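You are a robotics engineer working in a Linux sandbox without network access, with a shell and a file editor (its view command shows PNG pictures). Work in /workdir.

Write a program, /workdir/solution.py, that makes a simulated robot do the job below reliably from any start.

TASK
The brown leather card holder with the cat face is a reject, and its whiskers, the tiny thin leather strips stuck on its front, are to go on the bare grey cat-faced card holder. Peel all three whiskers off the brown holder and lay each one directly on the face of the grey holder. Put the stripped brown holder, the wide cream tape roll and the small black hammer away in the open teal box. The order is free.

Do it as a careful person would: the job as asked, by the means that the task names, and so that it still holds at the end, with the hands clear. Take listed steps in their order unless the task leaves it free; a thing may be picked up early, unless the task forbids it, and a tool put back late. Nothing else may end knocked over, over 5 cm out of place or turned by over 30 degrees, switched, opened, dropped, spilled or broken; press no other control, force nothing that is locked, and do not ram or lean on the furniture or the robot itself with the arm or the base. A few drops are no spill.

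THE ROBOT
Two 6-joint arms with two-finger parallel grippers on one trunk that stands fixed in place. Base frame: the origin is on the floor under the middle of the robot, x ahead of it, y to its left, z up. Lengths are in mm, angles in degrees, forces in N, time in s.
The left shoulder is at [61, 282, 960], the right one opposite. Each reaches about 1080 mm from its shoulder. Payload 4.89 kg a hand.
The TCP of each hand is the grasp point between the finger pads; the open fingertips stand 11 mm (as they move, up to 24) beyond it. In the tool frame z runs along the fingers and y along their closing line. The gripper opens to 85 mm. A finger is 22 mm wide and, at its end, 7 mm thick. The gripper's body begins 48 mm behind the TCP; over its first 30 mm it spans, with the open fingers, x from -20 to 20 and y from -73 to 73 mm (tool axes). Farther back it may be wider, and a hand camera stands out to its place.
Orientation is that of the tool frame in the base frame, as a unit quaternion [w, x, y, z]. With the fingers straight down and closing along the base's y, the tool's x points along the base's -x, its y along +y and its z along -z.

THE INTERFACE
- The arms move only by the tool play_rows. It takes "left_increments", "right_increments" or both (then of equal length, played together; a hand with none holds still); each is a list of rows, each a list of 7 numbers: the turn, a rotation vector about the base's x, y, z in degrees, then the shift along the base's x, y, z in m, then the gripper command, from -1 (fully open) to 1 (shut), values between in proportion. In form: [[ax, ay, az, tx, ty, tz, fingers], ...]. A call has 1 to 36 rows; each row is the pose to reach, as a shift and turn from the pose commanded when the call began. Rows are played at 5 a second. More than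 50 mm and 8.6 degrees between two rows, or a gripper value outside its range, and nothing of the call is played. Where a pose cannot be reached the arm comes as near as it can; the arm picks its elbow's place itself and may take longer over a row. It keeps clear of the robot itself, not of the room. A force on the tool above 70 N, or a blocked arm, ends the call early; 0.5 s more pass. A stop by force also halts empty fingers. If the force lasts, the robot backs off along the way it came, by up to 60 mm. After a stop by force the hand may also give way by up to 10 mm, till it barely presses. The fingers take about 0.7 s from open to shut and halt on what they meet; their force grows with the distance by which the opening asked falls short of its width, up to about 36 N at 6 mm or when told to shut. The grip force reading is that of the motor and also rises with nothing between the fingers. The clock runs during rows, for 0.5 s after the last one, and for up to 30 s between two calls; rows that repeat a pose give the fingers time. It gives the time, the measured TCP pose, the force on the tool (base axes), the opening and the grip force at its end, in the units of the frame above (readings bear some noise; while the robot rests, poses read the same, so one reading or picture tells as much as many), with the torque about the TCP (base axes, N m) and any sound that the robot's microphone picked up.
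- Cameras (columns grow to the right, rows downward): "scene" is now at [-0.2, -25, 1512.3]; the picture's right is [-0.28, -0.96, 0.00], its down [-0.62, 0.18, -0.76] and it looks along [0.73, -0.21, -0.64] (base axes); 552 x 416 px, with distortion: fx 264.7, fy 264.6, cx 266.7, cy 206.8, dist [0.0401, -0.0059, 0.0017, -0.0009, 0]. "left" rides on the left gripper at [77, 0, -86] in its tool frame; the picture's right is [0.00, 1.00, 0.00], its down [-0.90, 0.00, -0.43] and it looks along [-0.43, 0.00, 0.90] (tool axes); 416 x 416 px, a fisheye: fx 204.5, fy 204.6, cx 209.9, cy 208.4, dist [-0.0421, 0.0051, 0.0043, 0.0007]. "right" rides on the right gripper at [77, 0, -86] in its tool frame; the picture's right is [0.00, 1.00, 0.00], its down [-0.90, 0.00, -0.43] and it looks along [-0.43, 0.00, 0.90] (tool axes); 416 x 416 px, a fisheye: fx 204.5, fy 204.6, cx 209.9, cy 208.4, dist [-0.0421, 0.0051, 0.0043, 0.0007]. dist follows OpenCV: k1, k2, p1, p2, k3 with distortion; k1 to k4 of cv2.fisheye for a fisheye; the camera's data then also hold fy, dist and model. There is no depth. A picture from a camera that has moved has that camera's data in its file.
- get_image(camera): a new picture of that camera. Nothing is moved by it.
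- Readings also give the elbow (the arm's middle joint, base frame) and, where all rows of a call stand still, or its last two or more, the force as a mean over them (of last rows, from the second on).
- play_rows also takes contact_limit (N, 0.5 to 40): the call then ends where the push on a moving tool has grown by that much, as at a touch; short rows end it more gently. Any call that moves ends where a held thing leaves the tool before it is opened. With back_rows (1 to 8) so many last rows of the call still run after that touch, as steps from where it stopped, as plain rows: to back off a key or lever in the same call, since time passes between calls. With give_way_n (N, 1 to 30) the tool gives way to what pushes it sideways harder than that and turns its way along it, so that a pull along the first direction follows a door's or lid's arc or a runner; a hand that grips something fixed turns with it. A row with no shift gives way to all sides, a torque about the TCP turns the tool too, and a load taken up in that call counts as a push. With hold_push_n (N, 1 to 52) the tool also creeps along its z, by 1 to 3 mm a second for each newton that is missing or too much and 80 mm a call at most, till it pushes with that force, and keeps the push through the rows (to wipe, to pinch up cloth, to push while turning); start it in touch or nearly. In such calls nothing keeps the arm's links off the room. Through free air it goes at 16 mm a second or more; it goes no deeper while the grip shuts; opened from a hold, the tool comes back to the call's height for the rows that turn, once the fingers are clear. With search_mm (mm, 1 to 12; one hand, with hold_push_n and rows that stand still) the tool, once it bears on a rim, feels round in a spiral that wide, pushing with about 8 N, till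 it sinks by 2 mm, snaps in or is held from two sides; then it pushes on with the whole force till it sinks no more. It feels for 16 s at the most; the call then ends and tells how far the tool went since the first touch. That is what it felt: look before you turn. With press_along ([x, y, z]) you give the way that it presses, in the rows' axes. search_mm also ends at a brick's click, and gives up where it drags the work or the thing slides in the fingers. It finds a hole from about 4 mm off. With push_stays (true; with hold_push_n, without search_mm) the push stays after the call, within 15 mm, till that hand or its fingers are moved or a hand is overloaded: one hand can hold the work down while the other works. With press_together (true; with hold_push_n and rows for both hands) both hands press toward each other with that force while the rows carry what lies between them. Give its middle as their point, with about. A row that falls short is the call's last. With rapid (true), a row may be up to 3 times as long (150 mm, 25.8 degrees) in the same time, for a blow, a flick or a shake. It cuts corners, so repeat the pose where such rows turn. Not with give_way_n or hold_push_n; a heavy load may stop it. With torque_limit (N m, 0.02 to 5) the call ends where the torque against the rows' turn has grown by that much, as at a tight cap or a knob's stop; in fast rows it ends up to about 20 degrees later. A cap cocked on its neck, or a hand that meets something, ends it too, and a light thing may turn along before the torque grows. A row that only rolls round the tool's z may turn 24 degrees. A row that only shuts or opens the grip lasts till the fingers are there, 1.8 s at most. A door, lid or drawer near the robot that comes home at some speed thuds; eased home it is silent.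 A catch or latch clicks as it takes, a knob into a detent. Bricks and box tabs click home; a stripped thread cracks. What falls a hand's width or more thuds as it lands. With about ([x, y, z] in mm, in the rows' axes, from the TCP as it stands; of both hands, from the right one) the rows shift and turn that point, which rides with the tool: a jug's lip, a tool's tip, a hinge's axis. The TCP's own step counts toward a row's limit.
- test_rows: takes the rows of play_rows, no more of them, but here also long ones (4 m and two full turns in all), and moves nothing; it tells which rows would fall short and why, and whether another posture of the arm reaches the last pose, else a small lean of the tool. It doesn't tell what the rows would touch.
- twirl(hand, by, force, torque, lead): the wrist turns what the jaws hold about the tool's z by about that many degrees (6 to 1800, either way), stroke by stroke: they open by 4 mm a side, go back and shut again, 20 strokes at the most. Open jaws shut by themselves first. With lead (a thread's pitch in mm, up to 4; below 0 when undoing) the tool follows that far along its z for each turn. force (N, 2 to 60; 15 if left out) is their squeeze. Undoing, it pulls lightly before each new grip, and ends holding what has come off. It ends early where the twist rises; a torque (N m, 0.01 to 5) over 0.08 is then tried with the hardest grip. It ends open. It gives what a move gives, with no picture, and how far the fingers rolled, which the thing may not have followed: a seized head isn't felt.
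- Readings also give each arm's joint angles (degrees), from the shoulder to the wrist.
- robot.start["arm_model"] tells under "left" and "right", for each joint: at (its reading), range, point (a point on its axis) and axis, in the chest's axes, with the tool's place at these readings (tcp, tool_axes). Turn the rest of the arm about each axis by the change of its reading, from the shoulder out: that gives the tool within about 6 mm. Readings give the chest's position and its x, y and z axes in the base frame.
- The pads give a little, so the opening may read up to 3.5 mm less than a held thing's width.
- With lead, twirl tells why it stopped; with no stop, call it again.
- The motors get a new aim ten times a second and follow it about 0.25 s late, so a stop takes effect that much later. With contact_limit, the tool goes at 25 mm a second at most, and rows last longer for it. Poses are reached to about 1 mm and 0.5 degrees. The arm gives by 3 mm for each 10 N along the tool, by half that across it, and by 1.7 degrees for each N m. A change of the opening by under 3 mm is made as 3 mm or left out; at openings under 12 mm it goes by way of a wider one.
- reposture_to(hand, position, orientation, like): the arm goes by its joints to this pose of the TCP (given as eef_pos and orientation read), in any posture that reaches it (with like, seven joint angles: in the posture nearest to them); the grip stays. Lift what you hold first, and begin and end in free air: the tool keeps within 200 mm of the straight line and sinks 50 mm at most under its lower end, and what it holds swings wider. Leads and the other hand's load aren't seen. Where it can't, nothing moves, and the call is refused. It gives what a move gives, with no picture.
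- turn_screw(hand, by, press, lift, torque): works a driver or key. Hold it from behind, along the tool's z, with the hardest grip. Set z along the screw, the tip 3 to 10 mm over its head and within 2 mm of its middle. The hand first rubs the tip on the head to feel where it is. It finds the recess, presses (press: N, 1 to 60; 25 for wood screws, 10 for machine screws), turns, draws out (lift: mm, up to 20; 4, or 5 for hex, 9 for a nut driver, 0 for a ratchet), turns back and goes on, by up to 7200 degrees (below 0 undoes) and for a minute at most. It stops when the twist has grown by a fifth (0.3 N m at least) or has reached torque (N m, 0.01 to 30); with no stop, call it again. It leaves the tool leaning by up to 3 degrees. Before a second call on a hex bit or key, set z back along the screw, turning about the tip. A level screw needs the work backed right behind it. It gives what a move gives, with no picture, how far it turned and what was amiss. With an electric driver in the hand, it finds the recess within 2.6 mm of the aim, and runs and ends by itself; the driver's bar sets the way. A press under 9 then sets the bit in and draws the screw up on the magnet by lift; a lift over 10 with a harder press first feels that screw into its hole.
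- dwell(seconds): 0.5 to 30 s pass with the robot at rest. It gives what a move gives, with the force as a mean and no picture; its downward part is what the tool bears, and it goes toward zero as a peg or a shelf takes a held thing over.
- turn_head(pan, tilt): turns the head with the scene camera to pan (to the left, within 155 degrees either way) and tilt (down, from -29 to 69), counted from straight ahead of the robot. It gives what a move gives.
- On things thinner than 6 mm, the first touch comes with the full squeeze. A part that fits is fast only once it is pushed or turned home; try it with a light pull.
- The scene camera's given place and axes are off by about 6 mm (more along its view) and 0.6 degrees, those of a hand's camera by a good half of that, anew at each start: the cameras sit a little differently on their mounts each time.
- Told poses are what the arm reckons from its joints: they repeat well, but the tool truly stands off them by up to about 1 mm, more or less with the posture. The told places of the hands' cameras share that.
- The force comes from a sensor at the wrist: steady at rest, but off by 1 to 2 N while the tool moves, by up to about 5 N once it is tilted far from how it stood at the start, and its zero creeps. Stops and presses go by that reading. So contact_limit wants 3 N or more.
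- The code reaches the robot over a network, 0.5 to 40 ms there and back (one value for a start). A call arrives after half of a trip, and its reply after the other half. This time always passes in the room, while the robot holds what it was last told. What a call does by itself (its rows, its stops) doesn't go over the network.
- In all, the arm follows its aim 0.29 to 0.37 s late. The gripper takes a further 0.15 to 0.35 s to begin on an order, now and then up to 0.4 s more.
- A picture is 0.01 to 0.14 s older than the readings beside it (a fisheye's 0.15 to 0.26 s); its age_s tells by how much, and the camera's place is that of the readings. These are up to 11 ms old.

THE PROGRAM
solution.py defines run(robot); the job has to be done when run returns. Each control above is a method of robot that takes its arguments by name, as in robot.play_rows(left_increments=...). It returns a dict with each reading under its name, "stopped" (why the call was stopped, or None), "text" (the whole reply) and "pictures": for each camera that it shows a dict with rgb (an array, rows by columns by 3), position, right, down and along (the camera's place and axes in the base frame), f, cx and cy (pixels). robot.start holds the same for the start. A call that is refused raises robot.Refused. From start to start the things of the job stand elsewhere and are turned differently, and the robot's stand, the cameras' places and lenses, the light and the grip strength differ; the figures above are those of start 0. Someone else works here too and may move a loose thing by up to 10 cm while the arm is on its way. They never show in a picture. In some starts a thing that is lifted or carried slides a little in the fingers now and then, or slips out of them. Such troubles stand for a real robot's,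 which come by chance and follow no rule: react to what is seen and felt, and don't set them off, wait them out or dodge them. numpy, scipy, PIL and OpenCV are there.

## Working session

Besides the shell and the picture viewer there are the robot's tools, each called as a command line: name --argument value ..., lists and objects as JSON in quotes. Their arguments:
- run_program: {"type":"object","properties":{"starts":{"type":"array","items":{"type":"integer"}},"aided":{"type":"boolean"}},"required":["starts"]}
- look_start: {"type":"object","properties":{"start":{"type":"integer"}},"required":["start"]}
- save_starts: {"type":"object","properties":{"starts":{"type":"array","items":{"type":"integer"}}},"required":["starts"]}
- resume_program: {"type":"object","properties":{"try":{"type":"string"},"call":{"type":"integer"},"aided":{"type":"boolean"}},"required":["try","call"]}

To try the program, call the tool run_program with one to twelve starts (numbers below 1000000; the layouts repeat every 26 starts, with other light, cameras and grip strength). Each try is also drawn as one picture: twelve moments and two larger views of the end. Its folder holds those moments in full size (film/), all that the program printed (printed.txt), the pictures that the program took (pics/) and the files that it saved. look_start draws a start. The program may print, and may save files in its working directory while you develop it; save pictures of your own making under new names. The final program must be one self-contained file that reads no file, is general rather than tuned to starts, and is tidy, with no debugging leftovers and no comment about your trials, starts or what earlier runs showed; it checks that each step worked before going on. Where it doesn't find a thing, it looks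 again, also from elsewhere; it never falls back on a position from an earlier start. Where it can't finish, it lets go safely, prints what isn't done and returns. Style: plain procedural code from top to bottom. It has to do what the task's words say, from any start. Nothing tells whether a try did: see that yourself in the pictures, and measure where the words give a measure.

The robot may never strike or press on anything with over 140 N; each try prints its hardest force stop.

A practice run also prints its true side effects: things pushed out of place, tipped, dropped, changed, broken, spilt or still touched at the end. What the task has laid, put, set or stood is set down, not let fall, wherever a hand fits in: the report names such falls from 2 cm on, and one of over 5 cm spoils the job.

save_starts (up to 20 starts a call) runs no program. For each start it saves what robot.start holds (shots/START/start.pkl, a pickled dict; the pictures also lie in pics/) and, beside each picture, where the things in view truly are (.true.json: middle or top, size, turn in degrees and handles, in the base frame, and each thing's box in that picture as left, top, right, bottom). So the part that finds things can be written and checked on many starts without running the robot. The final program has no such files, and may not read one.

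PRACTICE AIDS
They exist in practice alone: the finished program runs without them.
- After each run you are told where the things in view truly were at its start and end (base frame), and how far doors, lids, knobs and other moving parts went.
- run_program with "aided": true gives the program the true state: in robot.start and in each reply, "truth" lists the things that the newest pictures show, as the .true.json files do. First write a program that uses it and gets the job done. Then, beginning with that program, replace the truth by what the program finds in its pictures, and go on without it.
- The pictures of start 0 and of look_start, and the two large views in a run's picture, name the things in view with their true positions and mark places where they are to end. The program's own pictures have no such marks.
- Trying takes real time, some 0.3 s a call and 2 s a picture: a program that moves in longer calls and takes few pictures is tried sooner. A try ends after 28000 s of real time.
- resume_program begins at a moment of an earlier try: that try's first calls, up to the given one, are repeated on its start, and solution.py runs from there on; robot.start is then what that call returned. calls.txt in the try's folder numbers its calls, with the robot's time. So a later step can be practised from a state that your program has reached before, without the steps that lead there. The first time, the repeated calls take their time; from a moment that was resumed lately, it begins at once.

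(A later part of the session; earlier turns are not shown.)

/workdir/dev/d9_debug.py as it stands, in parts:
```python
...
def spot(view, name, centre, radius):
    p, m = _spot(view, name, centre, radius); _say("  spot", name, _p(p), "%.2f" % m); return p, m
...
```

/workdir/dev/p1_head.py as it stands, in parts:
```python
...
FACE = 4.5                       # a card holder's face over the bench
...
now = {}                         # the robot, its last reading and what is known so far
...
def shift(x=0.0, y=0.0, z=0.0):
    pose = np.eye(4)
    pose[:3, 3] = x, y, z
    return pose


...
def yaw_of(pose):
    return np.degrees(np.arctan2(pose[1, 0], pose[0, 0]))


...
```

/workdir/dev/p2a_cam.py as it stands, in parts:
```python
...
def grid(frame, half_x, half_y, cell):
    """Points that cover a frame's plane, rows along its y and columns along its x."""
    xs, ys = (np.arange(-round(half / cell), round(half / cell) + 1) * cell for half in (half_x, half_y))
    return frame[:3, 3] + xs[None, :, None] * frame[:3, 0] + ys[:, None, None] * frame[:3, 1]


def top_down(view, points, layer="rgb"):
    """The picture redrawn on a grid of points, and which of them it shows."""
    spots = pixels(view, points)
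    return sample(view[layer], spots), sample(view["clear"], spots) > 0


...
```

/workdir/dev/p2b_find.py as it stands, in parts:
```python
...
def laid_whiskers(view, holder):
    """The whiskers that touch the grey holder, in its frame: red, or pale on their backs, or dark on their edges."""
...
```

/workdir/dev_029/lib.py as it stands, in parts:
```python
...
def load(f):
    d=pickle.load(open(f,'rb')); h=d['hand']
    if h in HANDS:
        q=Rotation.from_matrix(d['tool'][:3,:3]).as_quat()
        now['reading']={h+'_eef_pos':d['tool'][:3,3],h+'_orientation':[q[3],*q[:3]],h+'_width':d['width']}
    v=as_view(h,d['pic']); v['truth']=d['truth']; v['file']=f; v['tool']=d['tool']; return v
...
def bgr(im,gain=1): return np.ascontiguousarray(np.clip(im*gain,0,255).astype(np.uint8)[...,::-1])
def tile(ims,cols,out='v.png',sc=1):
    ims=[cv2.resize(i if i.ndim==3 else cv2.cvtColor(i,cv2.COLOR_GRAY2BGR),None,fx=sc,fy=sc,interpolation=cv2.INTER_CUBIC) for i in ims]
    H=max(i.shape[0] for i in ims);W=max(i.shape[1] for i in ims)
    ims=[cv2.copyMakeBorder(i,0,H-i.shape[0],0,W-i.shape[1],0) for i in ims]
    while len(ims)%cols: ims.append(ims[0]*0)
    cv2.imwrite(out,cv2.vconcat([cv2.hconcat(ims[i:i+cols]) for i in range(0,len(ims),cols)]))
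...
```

View /workdir/v.png

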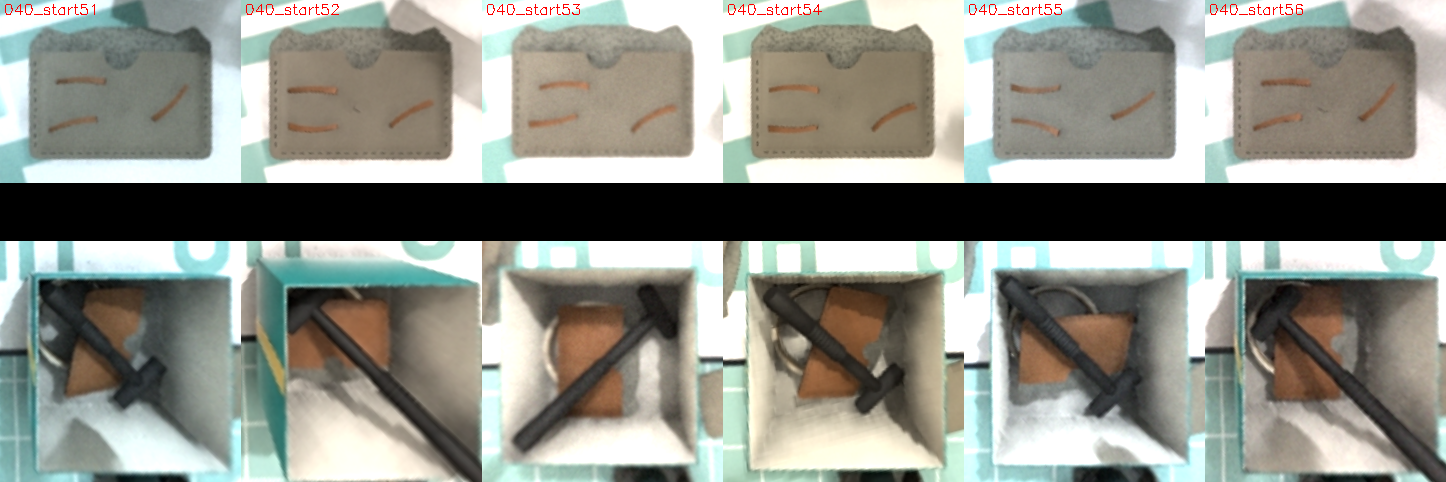

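```bash
cd /workdir; cat > /tmp/a.py <<'E'
exec(open('/workdir/dev/lib.py').read())
f=glob.glob('/workdir/runs/040_start51/34_*.pkl')[0]; d=pickle.load(open(f,'rb')); now['mount']=d['now']['mount']; v=load(f)
p,m=spot(v,'grey holder',d['now']['grey holder'][:3,3],60.)
ev=[]; _s=strips
def strips(e,p,l): ev.append(e.copy()); return _s(e,p,l)
print([(np.round(w[:2,3]),round(yaw_of(w))) for w in laid_whiskers(v,p)])
im=top_down(v,grid(p@shift(0,0,FACE),82,68,0.5))[0]
tile([bgr(im[::-1],1.3),(ev[0][::-1]*255).astype(np.uint8)],2,sc=1.5)
E
python3 /tmp/a.py
```

```text
[(array([26., -8.]), -138), (array([-20.,   7.]), -179)]
```

View /workdir/v.png

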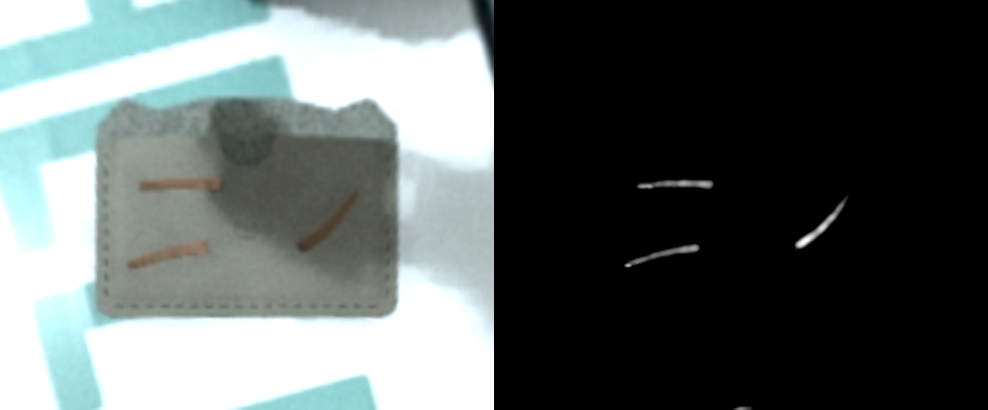

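```bash
cd /workdir && wc -l dev/p*.py dev/d9_debug.py solution.py && cat dev/build.sh && cat /tmp/a.py && ls
```

```text
   245 dev/p1_head.py
   146 dev/p2a_cam.py
   254 dev/p2b_find.py
   290 dev/p3_plan.py
   627 dev/p4_job.py
    42 dev/d9_debug.py
  1604 solution.py
  3208 total
cd /workdir; cat dev/p1_head.py dev/p2a_cam.py dev/p2b_find.py dev/p3_plan.py dev/p4_job.py > solution.py
[ "$1" = final ] || cat dev/d9_debug.py >> solution.py
python3 -c "import ast;ast.parse(open('solution.py').read())" && wc -l solution.py
exec(open('/workdir/dev/lib.py').read())
f=glob.glob('/workdir/runs/040_start51/34_*.pkl')[0]; d=pickle.load(open(f,'rb')); now['mount']=d['now']['mount']; v=load(f)
p,m=spot(v,'grey holder',d['now']['grey holder'][:3,3],60.)
ev=[]; _s=strips
def strips(e,p,l): ev.append(e.copy()); return _s(e,p,l)
print([(np.round(w[:2,3]),round(yaw_of(w))) for w in laid_whiskers(v,p)])
im=top_down(v,grid(p@shift(0,0,FACE),82,68,0.5))[0]
tile([bgr(im[::-1],1.3),(ev[0][::-1]*255).astype(np.uint8)],2,sc=1.5)
dev
dev_014
dev_029
pics
runs
shots
solution.py
start0
v.png
v2.png
```

```bash
cd /workdir && cat dev/p1_head.py dev/p2a_cam.py
```

```text
"""Moves the three whiskers from the brown card holder to the grey one, then puts
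the brown holder, the tape roll and the hammer into the teal box.

Lengths are in mm and angles in degrees. A pose is a 4 x 4 matrix in the base frame.
"""
import functools
import itertools

import cv2
import numpy as np
from scipy.optimize import least_squares
from scipy.spatial.transform import Rotation

# The bench and the things on it.
BENCH = 750.0                    # height of the bench top
FACE = 4.5                       # a card holder's face over the bench
WHISKER_LENGTH = 26.0
TAPE_OUTER, TAPE_INNER, TAPE_HEIGHT = 44.0, 38.5, 19.0
HAMMER_LENGTH, HEAD_LENGTH, HEAD_THICKNESS = 160.0, 55.0, 17.0
BOX_INNER, BOX_OUTER, BOX_FLOOR, BOX_RIM = 62.0, 65.5, 4.0, 97.0

# The arms: an elbow arm with an offset wrist.
HANDS = ("right", "left")
SIDE = {"left": 1.0, "right": -1.0}
SHOULDER = {"left": np.array([60.0, 420.0, 960.0]), "right": np.array([60.0, -420.0, 960.0])}
WRIST_ASIDE, WRIST_AHEAD, WRIST_TO_TCP = 133.3, 99.7, 242.1
STRETCH_MIN, STRETCH_MAX, TWIST_MAX = 150.0, 806.0, 171.0
REACH = 1100.0                   # from a shoulder
ROBOT_FRONT = 180.0              # what shows nearer than this is the robot's own stand
CAMERA_IN_TOOL = np.array([77.0, 0.0, -86.0])
OPEN = 85.0                      # the fingers' full opening
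TRAVEL = BENCH + 170.0           # TCP height at which an empty hand clears everything nearby
LOW = BENCH + 48.0               # TCP height at which it clears everything but the box
HOVER = 36.0                     # height of the fingertips over a holder for a last look
HEAP = 55.0                      # how far over the box's floor a thing may come to rest on the others
OVER_RIM = BOX_RIM + 26.0        # the lift that takes a thing from the box's floor to above its rim
HEMMED = 1000.0                  # the cost of a grasp for which the fingers have no room
ROCKS = (5.0, 9.0)               # how far the hand rocks to peel a whisker, at the first and the second try

# Two ways to pinch a whisker: the opening on the way down, and the openings that show the whisker held.
BY_ENDS = dict(wide=36.0, held=(23.5, 29.0))
BY_SIDES = dict(wide=14.0, held=(1.2, 6.5))

UP = np.array([0.0, 0.0, 1.0])
now = {}                         # the robot, its last reading and what is known so far


class Trouble(Exception):
    """A step that could not be carried out."""


# ---------------------------------------------------------------- poses

def shift(x=0.0, y=0.0, z=0.0):
    pose = np.eye(4)
    pose[:3, 3] = x, y, z
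    return pose


def turn(axis, angle):
    pose = np.eye(4)
    i, j = {"x": (1, 2), "y": (2, 0), "z": (0, 1)}[axis]
    c, s = np.cos(np.radians(angle)), np.sin(np.radians(angle))
    pose[i, i], pose[i, j], pose[j, i], pose[j, j] = c, -s, s, c
    return pose


def on_bench(x, y, yaw):
    return shift(x, y, BENCH) @ turn("z", yaw)


def yaw_of(pose):
    return np.degrees(np.arctan2(pose[1, 0], pose[0, 0]))


def pointing_down(yaw, pitch=0.0, roll=0.0):
    """Fingers down, the camera behind them as seen along yaw; pitch swings the fingers ahead."""
    return turn("z", yaw) @ turn("x", roll) @ turn("y", 180.0 - pitch)


def raised(pose, height):
    return shift(z=height) @ pose


def at_height(pose, z):
    return raised(pose, z - pose[2, 3])


def carry(poses, points):
    """Points given in the frame of each pose, in the frame that the poses are given in."""
    return points @ np.swapaxes(poses[..., :3, :3], -1, -2) + poses[..., None, :3, 3]


def places_in(pose, points):
    """The x and the y of points of any array shape in the frame of a pose."""
    return np.moveaxis((points - pose[:3, 3]) @ pose[:3, :2], -1, 0)


def unit(vectors):
    return vectors / np.linalg.norm(vectors, axis=-1, keepdims=True)


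def apart(a, b):
    return np.linalg.norm(a[:2, 3] - b[:2, 3])


def tilt_of(poses):
    return np.degrees(np.arccos(np.clip(-poses[..., 2, 2], -1.0, 1.0)))


# ---------------------------------------------------------------- the arm's shape

def wrist_axis(hand, position, along):
    """The axis of the last joint but one, and how far the arm is stretched to reach it."""
    wrist = position - WRIST_TO_TCP * along - SHOULDER[hand]
    radius = np.maximum(np.hypot(wrist[..., 0], wrist[..., 1]), WRIST_ASIDE)
    heading = np.arctan2(wrist[..., 1], wrist[..., 0]) + SIDE[hand] * np.arcsin(WRIST_ASIDE / radius)
    across = np.stack([-np.sin(heading), np.cos(heading), 0.0 * heading], -1)
    axis = unit(np.cross(along, across))
    return axis, np.linalg.norm(wrist + SIDE[hand] * WRIST_ASIDE * across - WRIST_AHEAD * axis, axis=-1)


def posture(hand, poses):
    """The arm's stretch and the twist of its last joint at these tool poses."""
    along, ahead = poses[..., :3, 2], -poses[..., :3, 0]
    axis, stretch = wrist_axis(hand, poses[..., :3, 3], along)
    sine = np.sum(np.cross(ahead, axis) * along, -1)
    return stretch, np.degrees(np.arctan2(sine, np.sum(ahead * axis, -1)))


def twist_between(hand, start, poses):
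    return np.abs(posture(hand, poses)[1] - posture(hand, start)[1])


def reachable(hand, poses, spare=0.0):
    stretch, twist = posture(hand, poses)
    return (stretch > STRETCH_MIN + spare) & (stretch < STRETCH_MAX - spare) & (np.abs(twist) < TWIST_MAX - spare / 2)


def fingertip(width):
    """How far the fingertips stand beyond the TCP at this opening."""
    return np.sqrt(57.5 ** 2 - (width / 2 - 5.7) ** 2) - 33.0


@functools.lru_cache
def hand_outline(width):
    """Points on the outside of the fingers, the gripper's body and the camera, in the tool frame."""
    tip, half = fingertip(width), width / 2
    elbow = (14.0, 62.0 + width * 0.08, -64.0 - width * 0.28)
    finger = [(11.0, half + 7.5, tip), (11.0, half + 13.0, tip - 34.0), (14.0, half + 31.5, tip - 50.0), elbow,
              (14.0, 55.0, -100.0)]
    link = [(20.0, half + 10.0, tip - 42.0), (20.0, 20.0, -66.0), (30.0, 38.0, -66.0), (32.0, 32.0, -240.0)]
    points = []
    for chain in (finger, link):
        for a, b in zip(chain, chain[1:]):
            points += list(np.linspace(a, b, 6))
    points = [p * (sx, sy, 1) for p in points for sx in (1, -1) for sy in (1, -1)]
    for along in (0.0, 0.35):
        points += [CAMERA_IN_TOOL * (1 - along, 1, 1) + corner
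                   for corner in itertools.product((-16, 16), (-22, 22), (-30, 10))]
    return np.unique(np.round(points, 1), axis=0)


# ---------------------------------------------------------------- moving

def tool(hand):
    """The measured pose of a hand's TCP."""
    w, x, y, z = now["reading"][hand + "_orientation"]
    pose = shift(*now["reading"][hand + "_eef_pos"])
    pose[:3, :3] = Rotation.from_quat([x, y, z, w]).as_matrix()
    return pose


def opening(hand):
    return now["reading"][hand + "_width"]


def play(hand, poses, **options):
    """Plays one call's worth of poses; returns why it stopped, or None."""
    start = now["aim"][hand]
    grip = float(np.clip(1.0 - 2.0 * now["width"][hand] / OPEN, -1.0, 1.0))
    rows = []
    for pose in poses:
        spin = Rotation.from_matrix(pose[:3, :3] @ start[:3, :3].T).as_rotvec(degrees=True)
        rows.append([*spin.tolist(), *((pose[:3, 3] - start[:3, 3]) / 1000.0).tolist(), grip])
    try:
        now["reading"] = reading = now["robot"].play_rows(**{hand + "_increments": rows}, **options)
    except now["robot"].Refused as refusal:
        raise Trouble(refusal) from refusal
    astray = np.linalg.norm(tool(hand)[:3, 3] - poses[-1][:3, 3]) > 4.0
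    now["aim"][hand] = tool(hand) if reading["stopped"] or astray or "hold_push_n" in options else poses[-1]
    return reading["stopped"]


def way_between(hand, start, goal):
    """Closely spaced poses along a straight line; a long turn keeps within the last joint's range."""
    t = np.linspace(0.0, 1.0, 400)[:, None]
    poses = np.tile(np.eye(4), (len(t), 1, 1))
    poses[:, :3, 3] = (1 - t) * start[:3, 3] + t * goal[:3, 3]
    first, last = posture(hand, start)[1], posture(hand, goal)[1]
    if abs(last - first) < 45.0:
        spin = Rotation.from_matrix(goal[:3, :3] @ start[:3, :3].T).as_rotvec()
        poses[:, :3, :3] = Rotation.from_rotvec(t * spin).as_matrix() @ start[:3, :3]
    else:
        along = unit((1 - t) * start[:3, 2] + t * goal[:3, 2])
        axis = wrist_axis(hand, poses[:, :3, 3], along)[0]
        twist = np.radians((1 - t) * first + t * last)
        back = -(np.cos(twist) * axis + np.sin(twist) * np.cross(axis, along))
        poses[:, :3, :3] = np.stack([back, np.cross(along, back), along], -1)
    return poses


def go(hand, *goals, width=None, step=40.0, settle=0, **options):
    """Moves through the goals, at most step mm a row; returns why it stopped, or None."""
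    if width is not None:
        now["width"][hand] = width
    rows, start = [], now["aim"][hand]
    for goal in goals:
        poses = way_between(hand, start, goal)
        spins = Rotation.from_matrix(poses[1:, :3, :3] @ np.swapaxes(poses[:-1, :3, :3], 1, 2)).magnitude()
        lengths = np.linalg.norm(np.diff(poses[:, :3, 3], axis=0), axis=1)
        effort = np.cumsum(np.maximum(np.degrees(spins) / 7.5, lengths / step) + 1e-9)
        marks = np.linspace(0.0, effort[-1], int(np.ceil(effort[-1])) + 1)[1:-1]
        rows += list(poses[np.searchsorted(effort, marks) + 1]) + [goal]
        start = goal
    rows += [start] * settle
    for part in np.array_split(np.array(rows), int(np.ceil(len(rows) / 22))):
        stopped = play(hand, part, **options)
        if stopped:
            return stopped
    return None


def set_fingers(hand, width):
    now["width"][hand] = width
    return play(hand, [now["aim"][hand]] * 6)


def touch(hand, goal, step=1.5, force=3.0):
    """Moves slowly towards the goal; tells whether it met something on the way."""
    return go(hand, goal, step=step, contact_limit=force) is not None


def press(hand, force):
    play(hand, [now["aim"][hand]] * 5, hold_push_n=force)


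# ---------------------------------------------------------------- cameras

def as_view(camera, picture):
    """A picture with its camera's told pose and a mask of the pixels that show the room."""
    told = shift(*picture["position"])
    told[:3, :3] = Rotation.from_matrix(np.stack([picture["right"], picture["down"], picture["along"]], 1)).as_matrix()
    rgb = np.asarray(picture["rgb"], np.float32)
    clear = np.ones(rgb.shape[:2], np.uint8)
    if camera in HANDS:
        clear[:] = 0
        cv2.circle(clear, (round(picture["cx"]), round(picture["cy"])), round(0.49 * len(clear)), 1, -1)
    view = dict(camera=camera, told=told, rgb=rgb, level=cv2.GaussianBlur(np.log(rgb + 6.0), (0, 0), 0.6), clear=clear,
                fisheye=picture["model"] == "fisheye", bend=np.asarray(picture["dist"], float),
                focal=np.array([picture["f"], picture["fy"]]), middle=np.array([picture["cx"], picture["cy"]]))
    if camera in HANDS:
        hide_own_hand(view)
    return view


def hide_own_hand(view):
    width = opening(view["camera"])
    tip, half = fingertip(width), width / 2
    outline = [(-11, half - 1, tip + 1), (11, half - 1, tip + 1), (11, half + 9, tip + 1), (11, half + 15, tip - 34),
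               (14, half + 34, tip - 50), (14, 76, -90), (30, 0, -75), (30, 0, -58), (20, max(half - 8, 0), tip - 50),
               (-11, half - 1, tip - 40)]
    for side in (1, -1):
        corners = np.array(outline) * (1, side, 1)
        edge = np.concatenate([np.linspace(a, b, 8) for a, b in zip(corners, np.roll(corners, -1, 0))])
        hull = pixels(view, carry(tool(view["camera"]), edge))
        cv2.fillPoly(view["clear"], [np.round(hull).astype(np.int32)], 0)
    if now.get("load"):
        hull = cv2.convexHull(pixels(view, carry(tool(view["camera"]), now["load"]["body"])).astype(np.int32))
        cv2.fillPoly(view["clear"], [hull], 0)
    view["clear"][round(0.77 * len(view["clear"])):] = 0
    view["clear"] = cv2.erode(view["clear"], np.ones((9, 9), np.uint8))


def camera_pose(view):
    """Where the camera truly stood: its told pose, corrected by how it sits on its mount."""
    return view["told"] @ now["mount"].get(view["camera"], np.eye(4))


def pixels(view, points):
    pose, k = camera_pose(view), view["bend"]
    local = (points - pose[:3, 3]) @ pose[:3, :3]
    x, y, z = local[..., 0], local[..., 1], local[..., 2]
    if view["fisheye"]:
        off = np.hypot(x, y) + 1e-9
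        angle = np.arctan2(off, z)
        t = angle * angle
        scale = angle * (1 + t * (k[0] + t * (k[1] + t * (k[2] + t * k[3])))) / off
        flat = np.stack([x * scale, y * scale], -1)
    else:
        z = np.maximum(z, 0.4 * np.hypot(x, y) + 1e-9)
        x, y = x / z, y / z
        t = x * x + y * y
        scale = 1 + t * (k[0] + t * (k[1] + t * k[4]))
        flat = np.stack([x * scale + 2 * k[2] * x * y + k[3] * (t + 2 * x * x),
                         y * scale + k[2] * (t + 2 * y * y) + 2 * k[3] * x * y], -1)
    return flat * view["focal"] + view["middle"]


def sample(image, spots, border=cv2.BORDER_CONSTANT):
    """The image's values at these pixel places, whatever the shape of their array."""
    flat = spots.reshape(-1, 2).astype(np.float32)
    padded = np.concatenate([flat, np.zeros((-len(flat) % 1024, 2), np.float32)]).reshape(-1, 1024, 2)
    values = cv2.remap(image, padded, None, cv2.INTER_LINEAR, borderMode=border)
    return values.reshape(-1, *image.shape[2:])[:len(flat)].reshape(*spots.shape[:-1], *image.shape[2:])


def grid(frame, half_x, half_y, cell):
    """Points that cover a frame's plane, rows along its y and columns along its x."""
    xs, ys = (np.arange(-round(half / cell), round(half / cell) + 1) * cell for half in (half_x, half_y))
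    return frame[:3, 3] + xs[None, :, None] * frame[:3, 0] + ys[:, None, None] * frame[:3, 1]


def top_down(view, points, layer="rgb"):
    """The picture redrawn on a grid of points, and which of them it shows."""
    spots = pixels(view, points)
    return sample(view[layer], spots), sample(view["clear"], spots) > 0


def contrast(rgb):
    """Fine detail of a picture as 8-bit grey, whatever the light on it."""
    level = cv2.GaussianBlur(np.log(rgb[..., 0] + 8.0), (0, 0), 1.0)
    return np.clip(128 + 250 * (level - cv2.GaussianBlur(level, (0, 0), 8.0)), 0, 255).astype(np.uint8)


def shared_marks(first, second):
    """Marks on the bench that two views both show, as the points where each of them sees them."""
    eyes = [camera_pose(view)[:3, 3] for view in (first, second)]
    points = grid(shift(*((eyes[0] + eyes[1]) / 2)[:2], BENCH), 280, 280, 1.25)
    (a, seen_a), (b, seen_b) = top_down(first, points), top_down(second, points)
    usable = seen_a & seen_b
    for eye in eyes:
        usable &= np.linalg.norm(points - eye, axis=-1) < 2.2 * (eye[2] - BENCH)
    usable = cv2.erode(usable.astype(np.uint8), np.ones((19, 19), np.uint8))
    a, b = contrast(a), contrast(b)
    here = cv2.goodFeaturesToTrack(a, 250, 0.05, 8, mask=usable, blockSize=7)
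    if here is None:
        return np.zeros((0, 3)), np.zeros((0, 3))
    there, found, misfit = cv2.calcOpticalFlowPyrLK(a, b, here, None, winSize=(19, 19), maxLevel=2)
    back = cv2.calcOpticalFlowPyrLK(b, a, there, None, winSize=(19, 19), maxLevel=2)[0]
    good = ((found[:, 0] > 0) & (misfit[:, 0] < 22) & (np.linalg.norm(back - here, axis=-1)[:, 0] < 0.5)
            & (np.linalg.norm(there - here, axis=-1)[:, 0] < 18))
    return [points[0, 0] + 1.25 * np.pad(spots[good, 0], ((0, 0), (0, 1))) for spots in (here, there)]


def as_mount(offset, spin):
    mount = shift(*offset)
    mount[:3, :3] = Rotation.from_rotvec(spin, degrees=True).as_matrix()
    return mount


def mark_gaps(numbers, views, rays):
    """How far apart pairs of rays meet the bench; the numbers hold the mount's offset and turn, and each view's turn."""
    poses = [view["told"] @ as_mount(numbers[:3], numbers[3:6] + own)
             for view, own in zip(views, numbers[6:].reshape(-1, 3))]
    ends = []
    for i, local in rays:
        down = local @ poses[i][:3, :3].T
        ends.append(poses[i][:2, 3] + down[:, :2] * (BENCH - poses[i][2, 3]) / down[:, 2:])
    return np.concatenate(ends[::2]) - np.concatenate(ends[1::2])


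def mount_misfits(numbers, views, rays, slack, spread):
    gaps = mark_gaps(numbers, views, rays)
    return np.r_[(gaps / np.sqrt(1.0 + np.sum(gaps ** 2, 1, keepdims=True) / slack ** 2)).ravel(), numbers / spread]


def calibrate(views):
    """Finds how a hand's camera sits on its mount, so that its views agree on the marks of the bench.

    Each view may also be turned by a hair from its told pose. Tells whether enough marks agree.
    """
    spread = np.r_[2.5, 2.5, 5.0, 0.3, 0.3, 0.3, np.full(3 * len(views), 0.12)]
    numbers = np.zeros(len(spread))
    for slack in (3.0, 0.8):
        rays = [(i, (marks - camera_pose(views[i])[:3, 3]) @ camera_pose(views[i])[:3, :3])
                for pair in itertools.combinations(range(len(views)), 2)
                for i, marks in zip(pair, shared_marks(views[pair[0]], views[pair[1]]))]
        numbers = least_squares(mount_misfits, numbers, args=(views, rays, slack, spread)).x
        now["mount"][views[0]["camera"]] = as_mount(numbers[:3], numbers[3:6])
    return np.sum(np.linalg.norm(mark_gaps(numbers, views, rays), axis=1) < 1.0) >= 100
```

```bash
cd /workdir && cat dev/p2b_find.py
```

```text
# ---------------------------------------------------------------- finding things by their outlines

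def outline(corners, cue, closed=True):
    """Points along an anticlockwise outline, as rows of place, outward normal and colour cue."""
    corners = np.array(corners, float)
    rows = []
    for a, b in zip(corners, np.roll(corners, -1, 0) if closed else corners[1:]):
        count, along = max(round(np.linalg.norm(b - a) / 3.0), 1), unit(b - a)
        rows += [(*(a + (b - a) * (i + 0.5) / count), along[1], -along[0], *cue) for i in range(count)]
    return np.array(rows)


def circle(radius):
    angles = np.radians(np.arange(0.0, 360.0, 7.5))
    return radius * np.stack([np.cos(angles), np.sin(angles)], 1)


def ring(cue):
    return np.r_[outline(circle(TAPE_OUTER), cue), outline(circle(TAPE_INNER)[::-1], cue)]


def mirrored(corners):
    return corners + [(-x, y) for x, y in corners[::-1]]


# A cue weighs the logarithms of red, green and blue; it is higher inside the outline than outside.
REDDER, DULLER, DARKER = (6.5, -6.5, 0.0), (2.7, -4.0, -1.4), (-0.7, -0.7, -0.7)
CREAMIER, LESS_TEAL, LIGHTER = (11.0, 0.0, -8.5), (12.0, -6.0, -6.0), (3.0, 2.0, 0.0)
BROWNER = (1.0, -0.5, -0.5)
POCKET = mirrored([(50, -36.5), (50, 22), (10, 21), (7, 14.5), (2, 12.5)])
EARS = mirrored([(50, 22), (50, 27), (39, 37), (28, 33), (12, 36)])

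# For each thing: the height of its outline, the turn after which it looks the same, and the outline.
SHAPES = {
    "brown holder": (2.5, 360, np.r_[outline(POCKET, REDDER), outline(EARS, DULLER, closed=False)]),
    "brown holder's back": (4.0, 360, outline([(50, -36.5)] + EARS + [(-50, -36.5)], REDDER)),
    "grey holder": (2.5, 360, outline([(50, -36.5)] + EARS + [(-50, -36.5)], DULLER)),
    "tape roll": (TAPE_HEIGHT, 1, ring(CREAMIER)),
    "tape roll in the box": (TAPE_HEIGHT, 1, ring(LIGHTER)),
    "hammer": (8.0, 360, outline([(-80, -27.5), (-63, -27.5), (-63, -6), (79, -7), (79, 7), (-63, 6), (-63, 27.5),
                                  (-80, 27.5)], DARKER)),
    "box": (BOX_RIM, 90, outline(mirrored([(63, -63), (63, 63)]), LESS_TEAL)),
}
# The least match that is trusted.
SURE = {"brown holder": 0.64, "grey holder": 0.8, "tape roll": 0.62, "hammer": 0.8, "box": 0.72}


def likely_poses(view, name, centre, radius):
    """The few poses around a centre at which the thing's outline matches the picture's edges best."""
    height, symmetry, rows = SHAPES[name]
    rows = rows[::2]
    cell = max(1.5, (camera_pose(view)[2, 3] - BENCH - height) / 120.0)
    rim, side = int(np.hypot(rows[:, 0], rows[:, 1]).max() / cell) + 1, 2 * int(radius / cell) + 1
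    points = grid(shift(*centre + height * UP), *[(side // 2 + rim) * cell] * 2, cell)
    level, seen = top_down(view, points, "level")
    cues, kinds = np.unique(rows[:, 4:], axis=0, return_inverse=True)
    facing = {}
    for kind, cue in enumerate(cues.astype(np.float32)):
        down_y, down_x = np.gradient(-4.0 * cv2.GaussianBlur(level @ cue, (0, 0), 1.3))
        steep = np.hypot(down_x, down_y) + 1e-6
        for way, (x, y) in enumerate(circle(1.0)[::2].astype(np.float32)):
            facing[kind, way] = np.where(seen, (x * down_x + y * down_y) * np.tanh(steep) / steep, np.float32(0.3))
    best, best_yaw = np.full((side, side), -np.inf), np.zeros((side, side))
    for yaw in np.arange(0.0, symmetry, 5.0):
        spots = np.round(rows[:, :2] @ turn("z", yaw)[:2, :2].T / cell).astype(int) + rim
        ways = np.round((np.degrees(np.arctan2(rows[:, 3], rows[:, 2])) + yaw) / 15.0).astype(int) % 24
        score = np.zeros((side, side), np.float32)
        for (x, y), kind, way in zip(spots, kinds.ravel(), ways):
            score += facing[kind, way][y:y + side, x:x + side]
        best_yaw[score > best] = yaw
        best = np.maximum(best, score)
    poses = []
    for _ in range(40):
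        y, x = np.unravel_index(np.argmax(best), best.shape)
        poses.append(shift(*points[y + rim, x + rim] - height * UP) @ turn("z", best_yaw[y, x]))
        cv2.circle(best, (int(x), int(y)), round(20 / cell), -len(rows), -1)
    return list(itertools.islice((pose for pose in poses if has_its_colours(view, name, pose)), 4)) or poses[:1]


def fit_outline(view, name, pose, share=0.7):
    """Slides and turns the outline onto the picture's edges; gives the pose and how well they match (up to 1).

    The match falls where less than the given share of the outline is in view.
    """
    height, symmetry, rows = SHAPES[name]
    offsets = np.arange(-60, 61) * 0.25
    span = round((1.2 + 0.005 * np.linalg.norm(camera_pose(view)[:3, 3] - pose[:3, 3])) / 0.25)
    lever = np.radians(rows[:, 0] * rows[:, 3] - rows[:, 1] * rows[:, 2])
    across = np.insert(rows[:, None, :2] + offsets[:, None] * rows[:, None, 2:4], 2, height, axis=-1)
    for pace in (2.0, 0.7, 0.25):
        level, seen = top_down(view, carry(pose, across), "level")
        profile = np.sum(level * rows[:, None, 4:], -1)
        seen = np.roll(seen, span, 1) & np.roll(seen, -span, 1)
        steps = seen * (np.roll(profile, span, 1) - np.roll(profile, -span, 1))
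        steps[:, :span] = steps[:, -span:] = 0.0
        paces = pace * np.arange(-3, 4)
        moves = np.array(list(itertools.product(paces, paces, 0.8 * paces if symmetry > 1 else [0.0])))
        slid = np.clip(np.round(moves @ np.c_[rows[:, 2:4], lever].T / 0.25).astype(int) + 60, 0, 120)
        met = steps[np.arange(len(rows)), slid]
        best = np.argmax(np.sum(met / (2.0 + np.abs(met)), 1))
        pose = pose @ shift(*moves[best, :2]) @ turn("z", moves[best, 2])
    return pose, np.tanh(met[best]).sum() / max(seen[:, 60].sum(), share * len(rows))


def has_its_colours(view, name, pose):
    """Tells the brown holder from the grey one, the hammer from shapes on the tan floor, the box by its walls."""
    if name == "brown holder's back" and not shows_its_back(view, pose):
        return False
    if "holder" in name:
        level, seen = top_down(view, grid(pose @ shift(0.0, -8.0, FACE), 44, 20, 4.0), "level")
        return seen.any() and (np.median(redness(level)[seen]) > 0.22) == ("brown" in name)
    if name == "hammer":
        level, seen = top_down(view, grid(pose @ shift(-25.0), 70, 40, 4.0), "level")
        return seen.any() and np.percentile((level[..., 0] - level[..., 2])[seen], 25) < 0.15
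    if name == "box":
        level, seen = top_down(view, grid(raised(pose, BOX_RIM), 52, 52, 4.0), "level")
        inside = redness(level)[seen]
        if len(inside) < 50 or np.percentile(inside, 6) < max(np.median(inside) - 0.35, -0.13):
            return False
        walls = [pose @ turn("z", side) @ shift(BOX_OUTER, 0.0, 55.0) @ turn("y", 90) for side in range(0, 360, 90)]
        facing = [grid(wall, 36, 54, 9.0) for wall in walls if (camera_pose(view)[:3, 3] - wall[:3, 3]) @ wall[:3, 2] > 30.0]
        if facing:
            level, seen = top_down(view, np.array(facing), "level")
            return seen.sum() < 20 or np.median(redness(level)[seen]) < -0.27
    return True


def shows_its_back(view, holder):
    """The brown holder's ears are grey on its front and brown on its back."""
    level, seen = top_down(view, grid(holder @ shift(0.0, 28.0, FACE), 40, 2, 2.0), "level")
    return seen.any() and np.median(redness(level)[seen]) > 0.22


def redness(level):
    return level[..., 0] - level[..., 1]


def spot(view, name, centre, radius):
    """The best match for a thing within a radius of a point of the surface it lies on."""
    shapes = [name] + ["brown holder's back"] * (name == "brown holder" and now["stripped"])
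    fits = [(shape, *fit_outline(view, shape, pose)) for shape in shapes for pose in likely_poses(view, shape, centre, radius)]
    return max(((pose, match * has_its_colours(view, shape, pose)) for shape, pose, match in fits), key=lambda fit: fit[1])


# ---------------------------------------------------------------- finding whiskers

STRIP_CELL = 0.5
STRIP = np.array([(x, 0.0, 0.0) for x in np.linspace(-WHISKER_LENGTH / 2, WHISKER_LENGTH / 2, 9)])
NOSE = np.c_[circle(4.5)[::6] + (0.0, -7.5), np.full(8, FACE)]


def disc(diameter):
    return cv2.getStructuringElement(cv2.MORPH_ELLIPSE, (2 * round(diameter / STRIP_CELL / 2) + 1,) * 2)


def holders_out():
    return [now[name] for name in ("brown holder", "grey holder") if name not in now["stowed"]]


def strips(evidence, points, least):
    """The whisker-long streaks in a map of evidence (0 to 1) over a grid of points, the clearest first."""
    evidence, found = evidence.astype(np.float32), []
    half = round(11.0 / STRIP_CELL)
    lines = np.zeros((18, 2 * half + 1, 2 * half + 1), np.float32)
    for line, end in zip(lines, np.round(half * np.array([turn("z", 10 * i)[:2, 0] for i in range(18)])).astype(int)):
        cv2.line(line, (half - end).tolist(), (half + end).tolist(), 1.0)
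    for _ in range(6):
        widened = cv2.dilate(evidence, disc(2.0))
        scores = np.array([cv2.filter2D(widened, -1, line / line.sum(), borderType=cv2.BORDER_CONSTANT) for line in lines])
        way, y, x = np.unravel_index(np.argmax(scores), scores.shape)
        if scores[way, y, x] < least:
            break
        pose = shift(*points[y, x]) @ turn("z", 10 * way)
        for _ in range(5):
            along, across = np.abs(places_in(pose, points))
            near = (along < 17.5) & (across < 3.5)
            weights = np.minimum(evidence[near], 0.5) ** 3 + 1e-9
            axis = np.linalg.eigh(np.cov(points[near, :2].T, aweights=weights))[1][:, 1]
            pose = shift(*np.average(points[near], 0, weights)) @ turn("z", np.degrees(np.arctan2(axis[1], axis[0])))
        if evidence[(along > 19.0) & (along < 30.0) & (across < 3.5)].sum() < 0.5 * evidence[near].sum():
            found.append(pose)
        evidence[(along < 17.5) & (across < 4.5)] = 0.0
    return found


def over_bench(level):
    """Which cells of a top-down picture are well away from the tan floor, and so from the bench's edge."""
    floor = level[..., 1] - level[..., 2] > np.maximum(cv2.GaussianBlur(redness(level), (0, 0), 1.0) + 0.12, 0.27)
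    return cv2.dilate(cv2.erode(floor.astype(np.uint8), disc(6.0)), disc(44.0)) == 0


def red_streaks(level):
    """Evidence for thin things that are redder than their ground."""
    red = cv2.GaussianBlur(redness(level), (0, 0), 1.0)
    ground = cv2.blur(cv2.morphologyEx(red, cv2.MORPH_OPEN, disc(8.0)), (9, 9))
    return np.clip((red - np.maximum(ground + 0.05, 0.1)) / 0.12, 0.0, 1.0) * over_bench(level)


def face_zones(points):
    """Which points of a holder's frame lie on its pocket, on the part of it without stitches, and off it."""
    x, y = np.abs(points[..., 0]), points[..., 1]
    pocket = (x < 50.0) & (y > -36.5) & (y < 18.5) & (np.hypot(x, y - 21.5) > 11.5)
    beyond = (x > 51.0) | (y < -38.0) | (y > 23.0) | (np.hypot(x, y - 22.5) < 7.0)
    return pocket, pocket & (x < 44.0) & (y > -30.5), beyond


def stuck_whiskers(sightings):
    """The whiskers on the brown holder, in its frame. Brown on brown, they show by their dark flanks alone."""
    points = grid(shift(0.0, -8.0, FACE), 64, 44, STRIP_CELL)
    _, plain, beyond = face_zones(points)
    streaks = []
    for view, pose in sightings:
        level, seen = top_down(view, carry(pose, points), "level")
        dark = cv2.morphologyEx(cv2.GaussianBlur(level[..., :2].mean(-1), (0, 0), 0.7), cv2.MORPH_BLACKHAT, disc(3.0))
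        flanks = np.clip((dark - np.median(dark[plain]) * 2.0) / 0.08, 0.0, 1.0)
        streaks.append(cv2.dilate(seen * (flanks * plain + red_streaks(level) * beyond), disc(2.0)))
    return strips(np.mean(streaks, 0), points, 0.68)


def laid_whiskers(view, holder):
    """The whiskers that touch the grey holder, in its frame: red, or pale on their backs, or dark on their edges."""
    points = grid(shift(0.0, 0.0, FACE), 82, 68, STRIP_CELL)
    pocket, plain, beyond = face_zones(points)
    level, seen = top_down(view, carry(holder, points), "level")
    smooth = cv2.GaussianBlur(level, (0, 0), 0.7)
    pale = cv2.morphologyEx(smooth.mean(-1), cv2.MORPH_TOPHAT, disc(6.0))
    dark = cv2.morphologyEx(smooth.mean(-1), cv2.MORPH_BLACKHAT, disc(3.0))
    beige = cv2.morphologyEx(smooth, cv2.MORPH_BLACKHAT, disc(6.0)) @ (-0.6, 0.0, 1.6)
    overturned = np.max([pale * plain, 0.7 * pale * pocket, dark * plain, beige * beyond * (points[..., 1] < 18.5)], 0)
    evidence = np.maximum(red_streaks(level), np.clip((overturned - 0.1) / 0.1, 0.0, 1.0)) * seen
    return [whisker for whisker in strips(evidence, points, 0.5)
            if gaps_to(np.eye(4), carry(whisker, STRIP), 48.0, 34.0) < 0.0]


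def fallen_whiskers(view, centre, half):
    """The thin brown lines around a point of the bench that end where a whisker would, in the bench's frame."""
    points = grid(shift(*centre[:2]), half, half, STRIP_CELL)
    level, seen = top_down(view, carry(now["bench"], points), "level")
    smooth = cv2.GaussianBlur(level, (0, 0), 1.0)
    dark = cv2.morphologyEx(smooth, cv2.MORPH_BLACKHAT, disc(7.0))
    browner, darker = -dark @ BROWNER, dark.mean(-1)
    evidence = np.clip((browner - 0.03) / 0.08, 0.0, 1.0) * (smooth @ BROWNER > 0.02) * seen
    _, patches, sizes, _ = cv2.connectedComponentsWithStats((evidence > 0.25).astype(np.uint8))
    evidence *= (np.hypot(sizes[:, 2], sizes[:, 3]) < 42.0 / STRIP_CELL)[patches] * (darker > 0.08) * over_bench(level)
    found = []
    for whisker in strips(evidence, points, 0.6):
        x, y = places_in(whisker, points)
        middle, *ends = [(np.abs(x - along) < 6.0) & (np.abs(y) < 4.0) for along in (0.0, -24.0, 24.0)]
        tint, shade = np.percentile(browner[middle], 90), np.percentile(darker[middle], 80)
        if tint > 0.12 and all(end.any() and np.percentile(darker[end], 80) < tint + shade / 2 for end in ends):
            found.append(whisker)
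    return found
```

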